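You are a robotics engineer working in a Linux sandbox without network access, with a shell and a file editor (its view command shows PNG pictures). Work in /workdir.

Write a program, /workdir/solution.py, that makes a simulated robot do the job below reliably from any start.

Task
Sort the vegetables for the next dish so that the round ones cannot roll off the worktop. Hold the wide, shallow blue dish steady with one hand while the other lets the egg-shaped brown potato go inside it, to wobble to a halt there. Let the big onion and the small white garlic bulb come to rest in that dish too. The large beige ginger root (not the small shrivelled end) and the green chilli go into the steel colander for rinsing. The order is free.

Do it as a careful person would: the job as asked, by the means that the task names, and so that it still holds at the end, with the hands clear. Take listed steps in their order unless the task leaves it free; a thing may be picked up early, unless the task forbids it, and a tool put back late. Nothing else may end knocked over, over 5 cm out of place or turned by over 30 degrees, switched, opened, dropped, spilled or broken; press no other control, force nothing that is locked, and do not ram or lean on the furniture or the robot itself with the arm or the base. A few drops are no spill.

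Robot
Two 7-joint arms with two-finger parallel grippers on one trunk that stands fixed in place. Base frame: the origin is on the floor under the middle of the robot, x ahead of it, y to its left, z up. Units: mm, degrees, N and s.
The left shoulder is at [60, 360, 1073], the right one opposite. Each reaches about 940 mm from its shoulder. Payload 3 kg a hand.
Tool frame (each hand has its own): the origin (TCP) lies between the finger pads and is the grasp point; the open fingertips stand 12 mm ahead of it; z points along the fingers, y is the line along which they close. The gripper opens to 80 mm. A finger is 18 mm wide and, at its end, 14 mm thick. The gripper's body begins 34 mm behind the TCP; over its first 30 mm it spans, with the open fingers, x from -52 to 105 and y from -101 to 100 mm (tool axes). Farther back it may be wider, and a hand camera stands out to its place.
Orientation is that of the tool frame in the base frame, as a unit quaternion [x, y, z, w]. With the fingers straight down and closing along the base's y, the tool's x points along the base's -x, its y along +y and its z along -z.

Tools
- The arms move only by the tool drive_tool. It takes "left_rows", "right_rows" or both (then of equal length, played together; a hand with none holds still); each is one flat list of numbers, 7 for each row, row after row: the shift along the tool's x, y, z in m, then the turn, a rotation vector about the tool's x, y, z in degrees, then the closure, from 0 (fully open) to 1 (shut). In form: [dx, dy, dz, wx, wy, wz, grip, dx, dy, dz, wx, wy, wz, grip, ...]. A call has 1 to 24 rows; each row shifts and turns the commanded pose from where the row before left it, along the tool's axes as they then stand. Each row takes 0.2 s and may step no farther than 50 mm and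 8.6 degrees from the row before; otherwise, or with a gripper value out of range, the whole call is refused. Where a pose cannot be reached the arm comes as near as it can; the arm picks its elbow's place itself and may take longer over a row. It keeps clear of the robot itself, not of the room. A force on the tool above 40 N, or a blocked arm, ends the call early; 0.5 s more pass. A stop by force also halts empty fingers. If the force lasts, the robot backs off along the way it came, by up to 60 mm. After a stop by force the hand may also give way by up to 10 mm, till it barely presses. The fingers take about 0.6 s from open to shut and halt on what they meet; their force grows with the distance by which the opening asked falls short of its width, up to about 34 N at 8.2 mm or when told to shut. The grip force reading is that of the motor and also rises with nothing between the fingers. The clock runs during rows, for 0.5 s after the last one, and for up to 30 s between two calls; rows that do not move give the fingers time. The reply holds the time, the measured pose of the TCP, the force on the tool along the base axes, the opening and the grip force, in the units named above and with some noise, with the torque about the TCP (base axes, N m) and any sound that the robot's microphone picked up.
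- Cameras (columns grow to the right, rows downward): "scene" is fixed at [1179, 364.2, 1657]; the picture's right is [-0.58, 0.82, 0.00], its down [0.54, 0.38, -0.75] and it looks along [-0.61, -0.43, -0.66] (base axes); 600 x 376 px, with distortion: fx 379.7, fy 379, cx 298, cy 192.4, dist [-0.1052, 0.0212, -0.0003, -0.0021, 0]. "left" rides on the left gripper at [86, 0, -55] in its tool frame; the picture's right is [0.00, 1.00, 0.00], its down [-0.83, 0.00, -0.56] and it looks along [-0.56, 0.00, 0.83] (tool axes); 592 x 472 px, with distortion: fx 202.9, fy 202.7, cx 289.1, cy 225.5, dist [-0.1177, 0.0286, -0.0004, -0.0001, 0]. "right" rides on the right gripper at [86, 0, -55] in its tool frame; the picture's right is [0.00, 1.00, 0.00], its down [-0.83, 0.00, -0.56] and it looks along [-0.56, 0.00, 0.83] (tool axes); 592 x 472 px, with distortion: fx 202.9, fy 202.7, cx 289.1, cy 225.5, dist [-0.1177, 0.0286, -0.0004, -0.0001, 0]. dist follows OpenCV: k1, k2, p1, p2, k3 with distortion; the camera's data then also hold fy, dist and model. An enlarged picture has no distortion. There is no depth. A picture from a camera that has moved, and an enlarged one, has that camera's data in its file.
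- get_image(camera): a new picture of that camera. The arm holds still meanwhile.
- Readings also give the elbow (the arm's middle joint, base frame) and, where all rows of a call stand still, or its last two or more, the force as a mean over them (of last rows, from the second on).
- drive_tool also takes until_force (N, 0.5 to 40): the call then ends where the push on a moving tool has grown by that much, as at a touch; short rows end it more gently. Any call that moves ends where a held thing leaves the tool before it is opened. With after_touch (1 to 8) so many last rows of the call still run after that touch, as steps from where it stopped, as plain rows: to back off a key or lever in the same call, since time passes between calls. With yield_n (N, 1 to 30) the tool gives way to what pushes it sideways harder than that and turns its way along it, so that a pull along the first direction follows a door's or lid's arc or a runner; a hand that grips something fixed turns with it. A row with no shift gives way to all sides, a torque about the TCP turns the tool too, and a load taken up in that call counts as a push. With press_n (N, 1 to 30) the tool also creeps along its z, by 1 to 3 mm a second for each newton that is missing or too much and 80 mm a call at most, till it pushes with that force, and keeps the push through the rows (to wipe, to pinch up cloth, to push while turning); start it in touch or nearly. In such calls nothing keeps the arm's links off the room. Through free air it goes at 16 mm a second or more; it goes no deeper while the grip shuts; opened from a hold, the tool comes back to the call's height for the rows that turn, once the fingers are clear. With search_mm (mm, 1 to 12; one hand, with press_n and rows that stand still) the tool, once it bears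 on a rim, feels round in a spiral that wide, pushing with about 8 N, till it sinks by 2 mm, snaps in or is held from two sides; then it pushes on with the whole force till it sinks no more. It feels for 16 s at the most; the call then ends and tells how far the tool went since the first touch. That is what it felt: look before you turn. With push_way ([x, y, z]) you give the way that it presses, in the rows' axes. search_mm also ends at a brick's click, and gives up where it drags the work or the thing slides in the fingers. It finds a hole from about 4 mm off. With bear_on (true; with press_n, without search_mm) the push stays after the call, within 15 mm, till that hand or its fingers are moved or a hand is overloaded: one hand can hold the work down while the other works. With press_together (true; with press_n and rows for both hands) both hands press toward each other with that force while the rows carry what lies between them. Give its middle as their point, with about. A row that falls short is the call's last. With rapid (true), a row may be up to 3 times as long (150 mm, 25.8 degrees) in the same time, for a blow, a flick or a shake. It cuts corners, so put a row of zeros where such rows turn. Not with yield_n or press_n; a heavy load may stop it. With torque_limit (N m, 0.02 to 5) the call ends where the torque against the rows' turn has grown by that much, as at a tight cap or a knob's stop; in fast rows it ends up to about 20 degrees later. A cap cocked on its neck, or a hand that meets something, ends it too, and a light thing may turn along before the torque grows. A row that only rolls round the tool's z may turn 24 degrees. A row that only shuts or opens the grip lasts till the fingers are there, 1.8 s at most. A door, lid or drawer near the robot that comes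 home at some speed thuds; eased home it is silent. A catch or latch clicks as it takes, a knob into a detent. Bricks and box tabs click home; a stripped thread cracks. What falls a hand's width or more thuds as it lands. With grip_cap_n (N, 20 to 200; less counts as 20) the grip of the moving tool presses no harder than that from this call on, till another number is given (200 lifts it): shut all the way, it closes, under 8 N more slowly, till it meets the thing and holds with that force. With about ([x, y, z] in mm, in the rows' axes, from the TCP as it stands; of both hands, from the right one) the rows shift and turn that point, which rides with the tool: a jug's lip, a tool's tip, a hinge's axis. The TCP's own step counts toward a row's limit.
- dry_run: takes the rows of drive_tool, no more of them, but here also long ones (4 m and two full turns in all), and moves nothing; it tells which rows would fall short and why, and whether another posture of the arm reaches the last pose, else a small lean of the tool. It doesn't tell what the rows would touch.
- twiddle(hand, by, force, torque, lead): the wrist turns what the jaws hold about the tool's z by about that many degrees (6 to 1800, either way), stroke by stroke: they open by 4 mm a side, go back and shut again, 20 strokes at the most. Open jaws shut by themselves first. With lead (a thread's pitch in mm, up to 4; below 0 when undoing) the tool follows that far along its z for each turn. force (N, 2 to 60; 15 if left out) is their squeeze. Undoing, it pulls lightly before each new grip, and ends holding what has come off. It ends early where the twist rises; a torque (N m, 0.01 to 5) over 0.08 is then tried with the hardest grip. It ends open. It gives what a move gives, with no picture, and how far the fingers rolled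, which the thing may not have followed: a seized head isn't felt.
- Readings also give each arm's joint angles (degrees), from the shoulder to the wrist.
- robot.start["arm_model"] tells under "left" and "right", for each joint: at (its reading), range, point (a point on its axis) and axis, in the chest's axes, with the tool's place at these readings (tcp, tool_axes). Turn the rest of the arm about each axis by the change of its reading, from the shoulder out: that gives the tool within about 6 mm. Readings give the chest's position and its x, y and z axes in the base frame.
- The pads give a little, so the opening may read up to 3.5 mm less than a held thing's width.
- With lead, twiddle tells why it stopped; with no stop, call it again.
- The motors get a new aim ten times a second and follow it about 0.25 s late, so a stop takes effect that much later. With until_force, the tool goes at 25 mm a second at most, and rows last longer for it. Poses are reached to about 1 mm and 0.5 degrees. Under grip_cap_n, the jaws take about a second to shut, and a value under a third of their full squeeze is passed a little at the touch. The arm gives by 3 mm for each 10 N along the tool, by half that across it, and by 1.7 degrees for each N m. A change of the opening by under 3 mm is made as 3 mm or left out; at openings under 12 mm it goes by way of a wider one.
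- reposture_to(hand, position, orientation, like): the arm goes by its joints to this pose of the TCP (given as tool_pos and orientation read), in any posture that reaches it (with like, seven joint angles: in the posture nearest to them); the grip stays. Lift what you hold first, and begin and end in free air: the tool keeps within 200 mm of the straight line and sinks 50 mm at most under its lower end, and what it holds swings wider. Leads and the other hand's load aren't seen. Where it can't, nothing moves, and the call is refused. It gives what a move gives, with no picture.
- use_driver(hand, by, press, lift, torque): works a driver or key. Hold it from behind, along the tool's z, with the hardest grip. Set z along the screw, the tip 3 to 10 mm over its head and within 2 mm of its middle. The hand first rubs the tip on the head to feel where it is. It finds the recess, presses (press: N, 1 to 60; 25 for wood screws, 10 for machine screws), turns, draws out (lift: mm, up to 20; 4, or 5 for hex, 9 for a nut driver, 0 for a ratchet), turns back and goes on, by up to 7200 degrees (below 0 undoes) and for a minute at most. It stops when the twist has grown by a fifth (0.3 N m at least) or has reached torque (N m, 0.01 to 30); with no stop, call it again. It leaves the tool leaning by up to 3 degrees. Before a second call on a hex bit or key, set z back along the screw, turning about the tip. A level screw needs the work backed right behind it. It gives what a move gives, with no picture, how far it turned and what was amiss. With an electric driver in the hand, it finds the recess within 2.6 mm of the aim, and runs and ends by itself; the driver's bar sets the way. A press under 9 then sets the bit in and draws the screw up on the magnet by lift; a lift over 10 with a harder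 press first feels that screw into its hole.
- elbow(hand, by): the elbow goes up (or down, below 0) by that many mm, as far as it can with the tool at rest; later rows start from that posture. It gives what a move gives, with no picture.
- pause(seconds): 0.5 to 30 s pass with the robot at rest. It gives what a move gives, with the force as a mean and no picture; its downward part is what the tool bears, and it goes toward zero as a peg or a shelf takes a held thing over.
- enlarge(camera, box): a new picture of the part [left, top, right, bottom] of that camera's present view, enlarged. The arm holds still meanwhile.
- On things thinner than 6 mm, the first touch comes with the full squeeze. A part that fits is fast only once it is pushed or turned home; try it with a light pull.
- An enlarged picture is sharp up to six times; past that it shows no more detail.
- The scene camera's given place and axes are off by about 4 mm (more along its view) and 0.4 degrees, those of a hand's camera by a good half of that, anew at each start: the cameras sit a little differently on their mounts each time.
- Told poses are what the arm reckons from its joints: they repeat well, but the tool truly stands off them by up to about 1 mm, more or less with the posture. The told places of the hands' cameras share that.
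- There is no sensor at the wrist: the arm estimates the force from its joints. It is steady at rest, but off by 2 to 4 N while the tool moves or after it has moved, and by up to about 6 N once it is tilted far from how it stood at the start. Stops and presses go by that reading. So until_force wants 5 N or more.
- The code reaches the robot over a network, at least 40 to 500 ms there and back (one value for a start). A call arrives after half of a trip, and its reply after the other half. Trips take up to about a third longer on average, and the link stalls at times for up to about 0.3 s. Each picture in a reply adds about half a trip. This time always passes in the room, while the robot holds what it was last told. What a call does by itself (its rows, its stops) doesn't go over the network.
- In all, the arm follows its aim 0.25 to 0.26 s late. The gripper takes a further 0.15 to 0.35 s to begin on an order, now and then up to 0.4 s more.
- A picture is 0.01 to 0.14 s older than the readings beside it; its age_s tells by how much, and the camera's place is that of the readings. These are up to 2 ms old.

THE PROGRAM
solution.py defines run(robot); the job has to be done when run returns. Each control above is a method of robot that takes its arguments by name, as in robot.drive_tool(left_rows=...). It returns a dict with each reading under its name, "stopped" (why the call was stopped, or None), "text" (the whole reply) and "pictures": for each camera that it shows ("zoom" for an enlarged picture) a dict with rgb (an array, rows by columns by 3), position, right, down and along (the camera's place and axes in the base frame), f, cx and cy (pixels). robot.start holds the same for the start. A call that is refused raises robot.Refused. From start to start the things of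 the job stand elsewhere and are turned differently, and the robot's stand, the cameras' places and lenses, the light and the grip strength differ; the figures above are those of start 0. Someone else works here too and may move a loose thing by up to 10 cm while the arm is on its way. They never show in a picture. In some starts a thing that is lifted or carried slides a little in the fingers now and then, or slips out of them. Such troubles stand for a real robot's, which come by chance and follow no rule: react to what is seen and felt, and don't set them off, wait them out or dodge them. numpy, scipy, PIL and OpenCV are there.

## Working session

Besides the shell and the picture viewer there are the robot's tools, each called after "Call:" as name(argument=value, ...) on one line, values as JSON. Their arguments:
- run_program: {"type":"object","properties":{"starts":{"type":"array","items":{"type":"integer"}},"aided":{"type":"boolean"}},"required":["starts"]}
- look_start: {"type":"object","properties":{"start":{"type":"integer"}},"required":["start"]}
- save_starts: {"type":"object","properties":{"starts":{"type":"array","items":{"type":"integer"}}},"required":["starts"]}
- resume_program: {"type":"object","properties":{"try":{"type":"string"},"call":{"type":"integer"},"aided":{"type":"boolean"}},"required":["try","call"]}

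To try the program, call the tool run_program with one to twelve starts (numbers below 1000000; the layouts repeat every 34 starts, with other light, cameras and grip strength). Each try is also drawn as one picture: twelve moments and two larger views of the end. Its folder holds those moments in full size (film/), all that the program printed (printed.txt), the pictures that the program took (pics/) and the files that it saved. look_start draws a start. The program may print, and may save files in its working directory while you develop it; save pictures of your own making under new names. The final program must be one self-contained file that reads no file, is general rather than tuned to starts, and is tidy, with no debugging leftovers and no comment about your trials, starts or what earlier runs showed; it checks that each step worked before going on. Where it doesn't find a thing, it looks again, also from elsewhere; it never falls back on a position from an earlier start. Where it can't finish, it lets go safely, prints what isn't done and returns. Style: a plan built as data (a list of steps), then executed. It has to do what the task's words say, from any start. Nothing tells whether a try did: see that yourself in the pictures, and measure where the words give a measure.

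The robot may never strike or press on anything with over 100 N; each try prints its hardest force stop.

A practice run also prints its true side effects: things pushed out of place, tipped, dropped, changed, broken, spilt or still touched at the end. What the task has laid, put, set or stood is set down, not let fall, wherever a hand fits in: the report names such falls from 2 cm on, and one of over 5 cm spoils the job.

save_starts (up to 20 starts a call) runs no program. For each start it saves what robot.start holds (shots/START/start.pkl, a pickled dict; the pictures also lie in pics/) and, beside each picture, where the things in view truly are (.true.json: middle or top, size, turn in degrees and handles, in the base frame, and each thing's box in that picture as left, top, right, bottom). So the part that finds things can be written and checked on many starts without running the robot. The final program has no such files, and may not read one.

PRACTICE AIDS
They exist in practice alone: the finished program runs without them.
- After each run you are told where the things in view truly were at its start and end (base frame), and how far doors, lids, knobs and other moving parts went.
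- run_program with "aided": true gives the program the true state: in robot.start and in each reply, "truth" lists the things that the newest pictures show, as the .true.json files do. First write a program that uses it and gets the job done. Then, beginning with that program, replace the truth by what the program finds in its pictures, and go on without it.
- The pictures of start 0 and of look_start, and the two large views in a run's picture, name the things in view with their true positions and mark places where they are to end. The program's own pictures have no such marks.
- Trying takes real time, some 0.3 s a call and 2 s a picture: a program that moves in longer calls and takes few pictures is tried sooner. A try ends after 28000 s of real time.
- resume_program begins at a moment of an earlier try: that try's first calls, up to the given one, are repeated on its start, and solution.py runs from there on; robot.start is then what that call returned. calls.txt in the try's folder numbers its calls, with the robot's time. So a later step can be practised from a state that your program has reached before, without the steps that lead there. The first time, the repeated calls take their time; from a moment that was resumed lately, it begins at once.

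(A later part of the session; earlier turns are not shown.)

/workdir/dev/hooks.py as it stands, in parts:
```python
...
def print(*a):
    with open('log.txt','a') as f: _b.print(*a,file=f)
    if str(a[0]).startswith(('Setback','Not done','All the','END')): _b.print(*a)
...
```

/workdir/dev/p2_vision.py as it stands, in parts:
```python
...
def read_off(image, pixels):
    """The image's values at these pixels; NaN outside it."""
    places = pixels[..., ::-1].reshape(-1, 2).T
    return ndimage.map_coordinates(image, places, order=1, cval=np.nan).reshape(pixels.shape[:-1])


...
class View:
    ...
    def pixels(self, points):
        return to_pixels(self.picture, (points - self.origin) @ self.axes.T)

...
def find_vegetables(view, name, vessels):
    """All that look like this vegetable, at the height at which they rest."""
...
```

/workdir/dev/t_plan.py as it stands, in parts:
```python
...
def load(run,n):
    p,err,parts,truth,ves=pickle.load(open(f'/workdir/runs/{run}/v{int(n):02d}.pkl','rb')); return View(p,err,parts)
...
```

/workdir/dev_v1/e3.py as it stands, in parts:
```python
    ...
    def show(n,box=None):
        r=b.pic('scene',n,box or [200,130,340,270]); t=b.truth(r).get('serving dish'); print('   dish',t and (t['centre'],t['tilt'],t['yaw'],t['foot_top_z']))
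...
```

```bash
cd /workdir; ls runs/013_start15; grep -h "truth moved" runs/01[0-3]*/log.txt | grep -E "dish|colander" | head -20; cat dev/t_scene.py; cat dev/show.py; cat dev/t_plan.py; cat dev/data.py
```

```text
calls.txt
film
film.png
log.txt
pics
printed.txt
solution.py
v01.pkl
v02.pkl
v03.pkl
v04.pkl
v05.pkl
v06.pkl
v07.pkl
v08.pkl
v09.pkl
v10.pkl
v11.pkl
v12.pkl
v13.pkl
v14.pkl
v15.pkl
v16.pkl
v17.pkl
v18.pkl
v19.pkl
v20.pkl
v21.pkl
v22.pkl
v23.pkl
v24.pkl
v25.pkl
v26.pkl
v27.pkl
v28.pkl
v29.pkl
v30.pkl
v31.pkl
v32.pkl
v33.pkl
v34.pkl
v35.pkl
v36.pkl
v37.pkl
v38.pkl
v39.pkl
v40.pkl
v41.pkl
v42.pkl
v43.pkl
v44.pkl
v45.pkl
v46.pkl
v47.pkl
v48.pkl
v49.pkl
   truth moved dish [690.   0. 922.] [726.  54. 922.] tilt 0
   truth moved colander [ 680. -430.  962.] [ 686. -377.  962.] tilt 0
   truth moved colander [ 686. -377.  962.] [ 714. -422.  962.] tilt 0
import sys,time; sys.path.insert(0,'/workdir/dev'); sys.dont_write_bytecode=True
G=[]
exec(''.join(open(f'/workdir/dev/{f}.py').read() for f in ('p1_data','p2_vision')).replace('    if matches.max() < 0','    G.append((matches.max(),sharpness,centre))\n    if matches.max() < 0'))
np.set_printoptions(precision=1,suppress=True,linewidth=200)
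from data import starts,shot
nd=nc=0
for i in starts():
    s,th=shot(i); p=s['pictures']['scene']; t=time.time(); v=View(p,np.zeros(3),[])
    d=find_dish(v); c=find_colander(v); nd+=d is not None; nc+=c is not None
    tc=np.array([*th['colander']['centre'][:2],1022.]); td=np.array(th['serving dish']['centre'])
    share=np.isfinite(v.colour(tc+116*heading(np.arange(0,360,5.)),LIGHT)).mean()
    if i<20 or c is None or d is None or level_gap(c.centre,tc)>15 or level_gap(d.centre,td)>15:
        print(i,v.origin.round(),'dish',d and (d.centre-td)[:2],'col',(G[-1][2]-tc)[:2],'m %.2f sh %.2f share %.2f slant %.2f'%(G[-1][0],G[-1][1],share,v.slant(tc)),round(time.time()-t,2))
print(nd,nc,len(starts()))
import sys,pickle,numpy as np,cv2
from PIL import Image
sys.dont_write_bytecode=True
exec(open('/workdir/dev/p1_data.py').read()+open('/workdir/dev/p2_vision.py').read())
def load(run,n):
    p,err,parts,truth,ves=pickle.load(open(f'/workdir/runs/{run}/v{int(n):02d}.pkl','rb'))
    return View(p,err,parts),truth,{k:Vessel(*v) for k,v in ves.items()}
if __name__=='__main__':
    ims=[]; run=None
    for a in sys.argv[1:]:
        if not a.isdigit(): run=a; continue
        v,_,_=load(run,a); im=v.picture['rgb'].copy()
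        m=np.isnan(v.colours[...,0]).astype(np.uint8)
        cv2.drawContours(im,cv2.findContours(m,cv2.RETR_LIST,cv2.CHAIN_APPROX_NONE)[0],-1,(255,0,0),1)
        cv2.putText(im,f'{run} {a}',(5,420),0,.6,(255,255,0),2); ims.append(im[:430])
    while len(ims)%3 and len(ims)>3: ims.append(ims[0]*0)
    Image.fromarray(np.vstack([np.hstack(ims[i:i+3]) for i in range(0,len(ims),3)])).save('/workdir/view/o.png')
import sys,time,types; sys.path.insert(0,'/workdir/dev'); sys.dont_write_bytecode=True
import pickle
exec(''.join(open(f'/workdir/dev/{f}.py').read() for f in ('p1_data','p2_vision','p3_plan','p4_job')))
np.set_printoptions(precision=0,suppress=True,linewidth=200)
from scipy.spatial import cKDTree
def load(run,n):
    p,err,parts,truth,ves=pickle.load(open(f'/workdir/runs/{run}/v{int(n):02d}.pkl','rb')); return View(p,err,parts)
V={'potato':find_vegetables(load('010_start0',16),'potato',{})[0],'garlic':find_vegetables(load('012_start6',33),'garlic',{})[0],'onion':find_vegetables(load('012_start6',42),'onion',{})[0]}
H=lambda side,pose,**k: types.SimpleNamespace(side=side,pose=np.array(pose,float),**k)
def trial(dish,col,plan):
    sc=Scene(vessels={'dish':Vessel(np.array([*dish,944.])),'colander':Vessel(np.array([*col,1022.]),90.)},board=col[0]+180.,wall=590)
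    out=[]
    for step in plan:
        n=step.vegetable; k=KINDS[n]; L=H('left',(690,250,1170,0,8,0)); R=H('right',(690,-350,1170,0,8,0))
        g=choose_grasp(Scene(vegetables={n:V[n]}),Relief(Scene()),L,n)
        surf=np.vstack([V[n].surface(-k.waist)[::13],V[n].surface(k.waist)[::13]])
        L=H('left',g.pose,width=g.width,load=Load(n,to_tool(g.pose,surf),g.pose,64))
        hp=to_base(LOOKOUTS['right'][0],hand_points(80)); ex=''
        if step.steadied:
            hold=choose_rim_hold(sc,Relief(sc,None,'dish'),R); hp=to_base(hold.pose,hand_points(23)); ex=f' hold{hold.pose[3]:.0f}'
        rel=Relief(sc,hp); r=choose_release(sc,rel,L,step)
        pts=to_base(r.pose,L.load.points); fall=-rel.overlap(pts,0)
        if step.steadied: ex+=f" gap{min(cKDTree(hp).query(to_base(r.pose,hand_points(80))+(0,0,dz))[0].min() for dz in range(0,130,10)):.0f}"
        sc.vegetables[n]=vegetable_at(pts.mean(0)-(0,0,fall),pts,'dish')
        out.append(f"{n[0]}{(pts.mean(0)-(*dish,0))[:2]} bot{pts[:,2].min()-fall:.0f}+{fall:.0f} {r.pose[3:]}{ex}")
    print(dish,' | '.join(out))
D=(((640,-50),(630,-480)),((690,-100),(680,-530)),((740,-50),(730,-480)),((740,-100),(730,-530)),((667,0),(680,-430)))
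for plan in eval(sys.argv[1]):
    print(plan)
    for dish,col in D: trial(dish,col,[Step({'g':'garlic','p':'potato','o':'onion'}[n],'dish',seat,n=='p') for n,seat in plan])
import json,pickle,glob,os,numpy as np
def starts():
    return sorted(int(os.path.basename(p)) for p in glob.glob('/workdir/shots/*'))
def shot(i):
    s=pickle.load(open(f'/workdir/shots/{i}/start.pkl','rb')); th={}
    for c in ('scene','left','right'):
        for t in json.load(open(f'/workdir/shots/{i}/pics/000_{c}.true.json'))['things']: th[t['name']]=t
    return s,th
```

```bash
cd /workdir; cut -c1-200 runs/013_start15/log.txt | head -70
```

```text
  #1 t2.6 l n9  -> [ 689.6  249.7 1169.4   -0.1    8.1    0.2] w80.0 g0.0 F[-0.4, 0.4, -0.1] j[5, 21, 6, 74, 0, 93, 10] el335 
  #2 t4.5 r n6  -> [ 689.8 -350.2 1180.    -0.1    7.8    0.4] w80.0 g0.0 F[0.2, 2.1, -1.0] j[1, 19, 0, 75, 0, 93, 1] el-357 
LOOK v01 left dish~[ 0.2 -0.2] garlic~[0.5 0.3] onion~[-1.8 -2.4] potato~[-1.   2.6]
LOOK v02 right chilli~[-4.4  0.1] colander~[-0.2  0.7] dish~[-1.   0.8] ginger~[1.8 2.1]
== Step(vegetable='chilli', vessel='colander', seat=None, steadied=False)
choose_grasp right ['chilli'] [ 593.4 -237.6  917.4  -15.   -10.     0. ] open 37 cost 19.6 w 16.972451310830134 (0.1s)
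choose_grasp right ['chilli'] [ 593.4 -237.6  917.4  -15.   -10.     0. ] open 37 cost 19.6 w 16.972451310830134 (0.1s)
  #5 t8.9 r n7  -> [ 592.9 -236.5 1065.8  -14.9   -9.7   -0.3] w80.0 g0.0 F[0.0, 0.0, 0.8] j[9, -4, 5, 126, -5, 49, 32] el-343 
   truth moved colander [ 680. -430.  962.] [ 686. -377.  962.] tilt 0
LOOK v03 right chilli~[-6.9  1.2]
choose_grasp right ['chilli'] [ 590.9 -236.6  917.4  -15.   -10.     0. ] open 38 cost 20.4 w 18.007727491240217 (0.1s)
  #7 t11.6 r n5  -> [ 590.7 -236.9  982.1  -14.8  -10.     0.1] w80.0 g0.0 F[0.0, 1.7, 1.3] j[8, 2, 5, 132, -8, 37, 35] el-338 
LOOK v04 right chilli~[-9.1  1.4]
choose_grasp right ['chilli'] [ 588.6 -236.6  917.4  -15.   -10.     0. ] open 37 cost 19.3 w 17.231270355932658 (0.1s)
  #9 t13.8 r n3  -> [ 589.6 -236.6  982.6  -15.3   -9.9    0.1] w80.0 g0.0 F[-0.8, 1.7, 1.1] j[9, 2, 5, 132, -8, 37, 36] el-338 
  #10 t15.2 r n1  -> [ 589.6 -236.6  982.6  -15.3   -9.9    0.1] w37.4 g0.0 F[-0.8, 1.7, 1.1] j[9, 2, 5, 132, -8, 37, 36] el-338 
  #11 t18.7 r n8 {'until_force': 7.0} -> [ 588.6 -236.3  916.9  -15.   -10.2   -0.2] w37.4 g0.0 F[-0.3, 0.4, 1.8] j[9, 9, 5, 135, -12, 27, 38] el-333 
  #12 t20.8 r n1 {'grip_cap_n': 20} -> [ 588.5 -236.3  917.   -15.   -10.2   -0.2] w16.1 g17.6 F[-0.4, 0.3, 1.7] j[9, 9, 5, 135, -12, 27, 38] el-333 
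  #13 t22.1 r n3  -> [ 588.5 -236.3  917.   -15.   -10.2   -0.2] w16.1 g17.9 F[-0.3, 0.4, 1.7] j[9, 9, 5, 135, -12, 27, 38] el-333 
  #14 t23.6 r n4  -> [ 588.3 -236.6  936.8  -15.   -10.2   -0.2] w16.1 g18.1 F[0.1, 1.3, -0.7] j[9, 7, 5, 134, -11, 30, 37] el-335 
choose_release right ['chilli'] [ 680.3 -429.   950.7   90.     0.     0. ] open 29 cost 0.0 w None (0.1s)
  #15 t26.6 r n10  -> [ 588.2 -236.5 1022.9  -15.   -10.    -0.2] w15.7 g16.5 F[-1.5, 1.9, -1.3] j[9, -2, 6, 131, -7, 42, 34] el-341 
  #16 t32.0 r n24  -> [ 679.3 -425.8 1079.    88.1   -0.     0.6] w15.1 g17.0 F[-1.1, 2.2, -1.2] j[-5, 12, -2, 102, 0, 66, -94] el-374 
  #17 t33.0 r n1  -> [ 680.  -428.6 1080.7   89.8    0.2    0.4] w15.1 g17.5 F[-1.4, 1.5, -1.3] j[-5, 12, -2, 101, 0, 66, -96] el-375 
   truth moved chilli [ 599. -238.  911.] [ 680. -425. 1068.] tilt 30
   truth moved colander [ 686. -377.  962.] [ 714. -422.  962.] tilt 0
has_moved colander {'if_unseen': True} True views 5 5
  #19 t36.3 r n7  -> [ 680.5 -378.5 1163.5   90.2   20.    -0.3] w14.5 g18.9 F[-2.0, 1.1, 0.7] j[4, 11, 0, 91, -20, 80, -82] el-349 
   truth moved chilli [ 680. -425. 1068.] [ 681. -382. 1151.] tilt 47
LOOK v06 right colander~[-1.  -0.4]
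choose_release right ['chilli'] [ 713.3 -421.9  950.7  120.     0.     0. ] open 28 cost 0.0 w None (0.1s)
  #21 t40.5 r n12  -> [ 713.  -422.  1079.4  119.8   -0.1    0.2] w14.5 g19.0 F[-0.6, 0.6, 0.7] j[-8, 19, 2, 92, -1, 69, -125] el-380 
   truth moved chilli [ 681. -382. 1151.] [ 713. -421. 1067.] tilt 31
has_moved colander {'if_unseen': False} False views 7 7
  #23 t46.8 r n13 {'until_force': 7.0} -> [ 713.8 -423.   952.9  120.3    0.5   -0.2] w14.5 g18.8 F[0.1, -1.1, 4.3] j[-8, 26, 2, 101, -2, 53, -124] el-384 
   truth moved chilli [ 713. -421. 1067.] [ 713. -421.  941.] tilt 28
has_moved colander {} False views 8 9
  #26 t48.6 r n1  -> [ 712.9 -421.5  951.2  120.2    0.2   -0.3] w27.5 g0.0 F[-0.3, 0.9, 0.6] j[-8, 26, 2, 101, -2, 53, -124] el-384 
  #27 t50.2 r n4  -> [ 712.9 -421.8  951.3  120.2    0.2   -0.3] w27.5 g0.1 F[-0.5, 1.3, 0.3] j[-8, 26, 2, 101, -2, 53, -124] el-384 
  #28 t52.5 r n8  -> [ 713.3 -421.8  980.8  120.2    0.    -0.3] w27.5 g0.0 F[1.6, -0.2, 1.0] j[-8, 24, 3, 100, -2, 57, -125] el-384 
  #29 t54.4 r n6  -> [ 712.9 -421.9 1065.3  120.2    0.    -0.3] w27.5 g0.1 F[0.2, 1.4, -0.4] j[-8, 19, 3, 93, -1, 68, -125] el-381 
  #30 t55.9 r n1  -> [ 712.9 -421.9 1065.   120.2    0.    -0.3] w79.9 g0.0 F[0.1, 1.4, -0.3] j[-8, 19, 3, 93, -1, 68, -125] el-381 
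  #31 t57.7 r n5  -> [ 687.4 -377.7 1163.   120.1   20.    -0.1] w79.9 g0.0 F[-1.7, 0.3, 1.8] j[0, 6, 4, 101, -20, 65, -110] el-356 
   truth moved chilli [ 713. -422.  941.] [ 726. -419.  929.] tilt 109
LOOK v10 right chilli@col~[-2.  -0.7] colander~[0.2 0.1]
LOOK v11 right chilli@col~[-2.  -0.7] colander~[0.2 0.1]
== Step(vegetable='ginger', vessel='colander', seat=None, steadied=False)
choose_grasp right ['ginger'] [ 749.1 -176.6  920.   115.     0.     0. ] open 80 cost 24.9 w 65.27702044975477 (0.0s)
choose_grasp right ['ginger'] [ 749.1 -176.6  920.   115.     0.     0. ] open 80 cost 24.9 w 65.27702044975477 (0.0s)
  #35 t63.9 r n8  -> [ 749.8 -176.6 1065.2  114.9    0.4    0.2] w79.9 g0.0 F[-2.1, 1.4, 0.8] j[7, 31, 11, 76, -6, 74, -97] el-316 
LOOK v12 right ginger~[3.1 2.5]
choose_grasp right ['ginger'] [ 749.1 -176.2  920.   120.     0.     0. ] open 80 cost 23.2 w 65.89934640057524 (0.0s)
  #37 t66.6 r n5  -> [ 748.8 -175.8  985.1  119.8   -0.2   -0.1] w79.9 g0.1 F[-0.5, 1.9, 0.7] j[6, 34, 12, 82, -7, 64, -101] el-318 
LOOK v13 right ginger~[3.5 2.1]
choose_grasp right ['ginger'] [ 749.4 -176.6  920.   120.     0.     0. ] open 80 cost 23.1 w 65.39934640057525 (0.1s)
  #39 t70.8 r n8 {'until_force': 7.0} -> [ 748.8 -176.8  920.9  120.3   -0.2   -0.1] w79.9 g0.0 F[-0.4, 1.6, 1.6] j[7, 38, 9, 86, -7, 57, -102] el-313 
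  #40 t72.5 r n1 {'grip_cap_n': 30} -> [ 748.9 -176.8  920.6  120.3   -0.3   -0. ] w64.9 g31.9 F[-0.3, 1.7, 1.6] j[7, 38, 9, 86, -7, 57, -102] el-313 
  #41 t73.9 r n3  -> [ 748.9 -176.8  920.6  120.3   -0.2   -0.1] w64.9 g32.0 F[-0.4, 1.7, 1.6] j[7, 38, 9, 86, -7, 57, -102] el-313 
  #42 t75.3 r n4  -> [ 748.7 -176.8  940.7  120.3   -0.3   -0. ] w64.9 g32.3 F[-1.1, 1.2, -2.2] j[7, 37, 10, 85, -7, 59, -102] el-314 
choose_release right ['ginger'] [ 722.3 -417.4  984.3   75.   -10.     0. ] open 78 cost 0.0 w None (0.1s)
  #43 t78.3 r n10  -> [ 748.9 -177.2 1025.3  120.3   -0.3   -0. ] w29.5 g0.1 F[-0.5, 1.2, -0.3] j[7, 32, 11, 80, -6, 69, -102] el-317 STOP stopped in row 10 (right hand): the held thing left the tool;
Setback: the ginger slipped out of the right hand
  #44 t79.8 r n1  -> [ 749.1 -177.2 1025.4  120.3   -0.3   -0. ] w42.4 g0.1 F[-0.1, -0.1, -0.3] j[7, 32, 11, 79, -6, 69, -102] el-316 
  #45 t81.5 r n4  -> [ 748.4 -176.4 1065.8  120.3   -0.3   -0. ] w42.4 g0.2 F[0.7, 1.4, -1.3] j[7, 31, 11, 76, -6, 74, -102] el-316 
  #46 t82.8 r n1  -> [ 748.7 -177.3 1065.6  120.3   -0.3   -0. ] w80.0 g0.0 F[0.6, 1.5, -1.7] j[7, 31, 11, 75, -6, 74, -102] el-317 
== Step(vegetable='ginger', vessel='colander', seat=None, steadied=False)
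  #47 t87.5 r n20  -> [ 689.2 -349.6 1179.8    0.3    8.     0.1] w80.0 g0.0 F[-0.1, 2.2, -1.7] j[7, 19, -7, 75, 2, 94, -1] el-349 
   truth moved ginger [ 744. -189.  914.] [ 751. -179.  914.] tilt 0
LOOK v14 left dish~[0.2 0. ] garlic~[0.8 0.3] onion~[-1.6 -2.4] potato~[-0.9  2.6]
LOOK v15 right chilli@col~[-1.2 -1. ] colander~[0.2 0.2] dish~[-1.   0.3] ginger~[1.4 1.8]
```

```bash
cd /workdir; for d in runs/01[1-3]*; do echo $d $(grep -m1 -B0 -A0 "LOOK.*chilli" $d/log.txt | grep -o "chilli[^]]*]") '|' $(awk '/== Step\(vegetable=.chilli/{f=1} f&&/LOOK/{l=$0} f&&/choose_grasp/{g=$0} f&&/grip_cap/{print l; print g; exit}' $d/log.txt | grep -oE "chilli~[^]]*]|\] \[[^]]*\]") $(grep "truth moved chilli" $d/log.txt | head -3 | grep -o "tilt.*"); done; cat shots/15/pics/000_scene.true.json | python3 -c "
import json,sys
for t in json.load(sys.stdin)['things']:
    if t['name'] in ('chilli','ginger root'): print(t)"
```

```text
runs/011_start1 chilli~[-0.8 -3.6] | chilli~[-2.3 -5. ] tilt 12 tilt 6 tilt 0
runs/011_start2 chilli~[-2.1 1.3] | chilli~[-5. 2.8] tilt 1 tilt 41 tilt 4
runs/011_start3 chilli~[ 0.1 -4. ] | chilli~[-0.2 -3.2] tilt 1 tilt 44
runs/011_start4 chilli~[2.5 0. ] | chilli~[0.9 0. ] tilt 1 tilt 11
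runs/012_start3 chilli~[ 0. -4.] | chilli~[-0.3 -3.3] ] [ 618. -247.4 917. -80. 0. 0. ] tilt 1 tilt 1 tilt 69
runs/012_start5 chilli~[-0.6 -3.5] | chilli~[ 0.2 -6.9] ] [ 580.7 -245.9 917. 100. 0. 0. ] tilt 1 tilt 1 tilt 38
runs/012_start6 chilli~[ 1.8 -1.2] | chilli~[ 1.8 -0.2] ] [ 623.1 -296.7 917. -25. 0. 0. ] tilt 10 tilt 10 tilt 11
runs/012_start7 chilli~[-1.7 2.1] | chilli~[0.3 0.7] ] [ 706.2 -241.5 917.4 50. 10. 0. ] tilt 9 tilt 10 tilt 44
runs/013_start10 chilli~[-1.8 -1. ] | chilli~[-6.6 0.1] ] [ 527.7 -335.7 917. -20. 0. 0. ] tilt 10 tilt 10 tilt 42
runs/013_start11 chilli~[-7. -4.9] | chilli~[-6.3 -3.4] ] [ 627.5 -230.2 917. 35. 0. 0. ] tilt 0 tilt 0 tilt 38
runs/013_start12 chilli~[-2.6 -2.9] | chilli~[-2.8 -5.1] ] [ 587.8 -255.6 917.4 65. 10. 0. ] tilt 10 tilt 10 tilt 31
runs/013_start13 chilli~[-3.3 3.2] | chilli~[-4.8 5.4] ] [ 680.5 -248.3 917. -50. 0. 0. ] tilt 0 tilt 0 tilt 40
runs/013_start14 chilli~[-1. -0.2] | chilli~[-2.7 4.7] ] [ 587.6 -242.2 917. -60. 0. 0. ] tilt 5 tilt 5 tilt 38
runs/013_start15 chilli~[-4.4 0.1] | chilli~[-9.1 1.4] ] [ 588.6 -236.6 917.4 -15. -10. 0. ] tilt 30 tilt 47 tilt 31
runs/013_start8 chilli~[ 4.7 -0.7] | chilli~[2.1 0.6] ] [ 618.8 -166.8 922.7 -15. 0. -12. ] tilt 28 tilt 28 tilt 44
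runs/013_start9 chilli~[-0.8 -3.3] | chilli~[ 0.2 -5.7] ] [ 660. -245.7 917. 90. 0. 0. ] tilt 1 tilt 1 tilt 36
{'name': 'ginger root', 'centre': [744.0, -189.0, 914.0], 'size': [93.0, 66.0, 28.0], 'yaw': 56.0, 'tilt': 0, 'foot_top_z': [900.0, 928.0], 'box': [199, 190, 223, 213]}
{'name': 'chilli', 'centre': [599.0, -238.0, 911.0], 'size': [124.0, 19.0, 22.0], 'yaw': 167.0, 'tilt': 0, 'foot_top_z': [900.0, 922.0], 'box': [214, 154, 247, 176]}
```

```bash
cd /workdir; cat > dev/t_chi.py <<'EOF'
import sys,glob; sys.path.insert(0,'/workdir/dev')
exec(open('/workdir/dev/show.py').read().split("if __name__")[0])
np.set_printoptions(precision=1,suppress=True,linewidth=200)
tiles=[]
for run in sorted(glob.glob('/workdir/runs/01[1-3]*')):
    run=run.split('/')[-1]
    for n in (3,4):
        v,tr,ves=load(run,n)
        if 'chilli' not in tr: continue
        f=find_vegetables(v,'chilli',{})
        if not f: print(run,n,'none'); continue
        s=f[0]; t=tr['chilli']; c=np.array(t['centre'],float)
        w,e=np.linalg.eigh(s.spots.T@s.spots); ax=e[:,1]; al=s.spots@ax
        if (al**3).mean()<0: ax,al=-ax,-al   # + = thin end
        d=(c-s.centre)[:2]@ax
        print(run,n,'len %.0f..%.0f truth at %.1f  mid %.1f'%(al.min(),al.max(),d,(al.min()+al.max())/2),t.get('size'),t.get('turn'))
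        if n==4:
            a=np.append(ax,0); b=np.cross((0,0,1),a)
            P=c+np.arange(-80,80,.5)[None,:,None]*a+np.arange(-22,22,.5)[:,None,None]*b
            px=v.pixels(P); im=np.stack([np.nan_to_num(read_off(v.picture['rgb'][...,k].astype(float),px)) for k in range(3)],-1).astype(np.uint8).copy()
            cv2.line(im,(160,0),(160,12),(255,0,0),1); x=int(160-2*d); cv2.line(im,(x,76),(x,88),(0,0,255),1); tiles.append(im)
while len(tiles)%3: tiles.append(tiles[0]*0)
Image.fromarray(np.vstack([np.hstack(tiles[i:i+3]) for i in range(0,len(tiles),3)])).save('/workdir/view/o.png')
EOF
python3 dev/t_chi.py
```

```text
011_start1 3 len -46..58 truth at 3.2  mid 6.2 [124.0, 19.0, 22.0] None
011_start1 4 len -46..57 truth at 5.4  mid 5.6 [124.0, 19.0, 22.0] None
011_start2 3 len -46..58 truth at 2.7  mid 6.2 [124.0, 19.0, 22.0] None
011_start2 4 len -43..53 truth at 5.7  mid 5.1 [124.0, 19.0, 22.0] None
011_start3 3 len -47..61 truth at 2.8  mid 6.8 [124.0, 19.0, 22.0] None
011_start3 4 len -49..63 truth at 3.1  mid 7.1 [124.0, 19.0, 22.0] None
011_start4 3 len -47..61 truth at 2.1  mid 7.1 [124.0, 19.0, 22.0] None
011_start4 4 len -48..62 truth at 0.9  mid 6.9 [124.0, 19.0, 22.0] None
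012_start3 3 len -47..62 truth at 2.9  mid 7.4 [124.0, 19.0, 22.0] None
012_start3 4 len -50..63 truth at 3.3  mid 6.8 [124.0, 19.0, 22.0] None
012_start5 3 len -45..57 truth at 4.3  mid 6.0 [124.0, 19.0, 22.0] None
012_start5 4 len -44..56 truth at 6.8  mid 6.2 [124.0, 19.0, 22.0] None
012_start6 3 len -47..59 truth at 1.2  mid 6.0 [124.0, 19.0, 22.0] None
012_start6 4 len -48..62 truth at 1.7  mid 7.0 [124.0, 19.0, 22.0] None
012_start7 3 len -47..61 truth at 0.3  mid 7.3 [124.0, 19.0, 22.0] None
012_start7 4 len -49..62 truth at 0.7  mid 6.7 [124.0, 19.0, 22.0] None
013_start10 3 len -45..58 truth at 5.4  mid 6.9 [124.0, 19.0, 22.0] None
013_start10 4 len -41..55 truth at 6.6  mid 6.6 [124.0, 19.0, 22.0] None
013_start11 3 len -43..57 truth at 6.2  mid 6.6 [124.0, 19.0, 22.0] None
013_start11 4 len -44..54 truth at 7.2  mid 4.9 [124.0, 19.0, 22.0] None
013_start12 3 len -46..59 truth at 4.8  mid 6.6 [124.0, 19.0, 22.0] None
013_start12 4 len -47..58 truth at 5.8  mid 5.4 [124.0, 19.0, 22.0] None
013_start13 3 len -43..55 truth at 4.9  mid 5.7 [124.0, 19.0, 22.0] None
013_start13 4 len -43..53 truth at 7.2  mid 4.9 [124.0, 19.0, 22.0] None
013_start14 3 len -46..57 truth at 4.1  mid 5.6 [124.0, 19.0, 22.0] None
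013_start14 4 len -44..54 truth at 5.4  mid 4.7 [124.0, 19.0, 22.0] None
013_start15 3 len -43..54 truth at 7.1  mid 5.7 [124.0, 19.0, 22.0] None
013_start15 4 len -40..49 truth at 9.2  mid 4.8 [124.0, 19.0, 22.0] None
013_start8 3 len -47..62 truth at 1.9  mid 7.2 [124.0, 19.0, 22.0] None
013_start8 4 len -49..62 truth at 2.0  mid 6.2 [124.0, 19.0, 22.0] None
013_start9 3 len -45..57 truth at 4.1  mid 6.1 [124.0, 19.0, 22.0] None
013_start9 4 len -44..56 truth at 5.7  mid 5.6 [124.0, 19.0, 22.0] None
```

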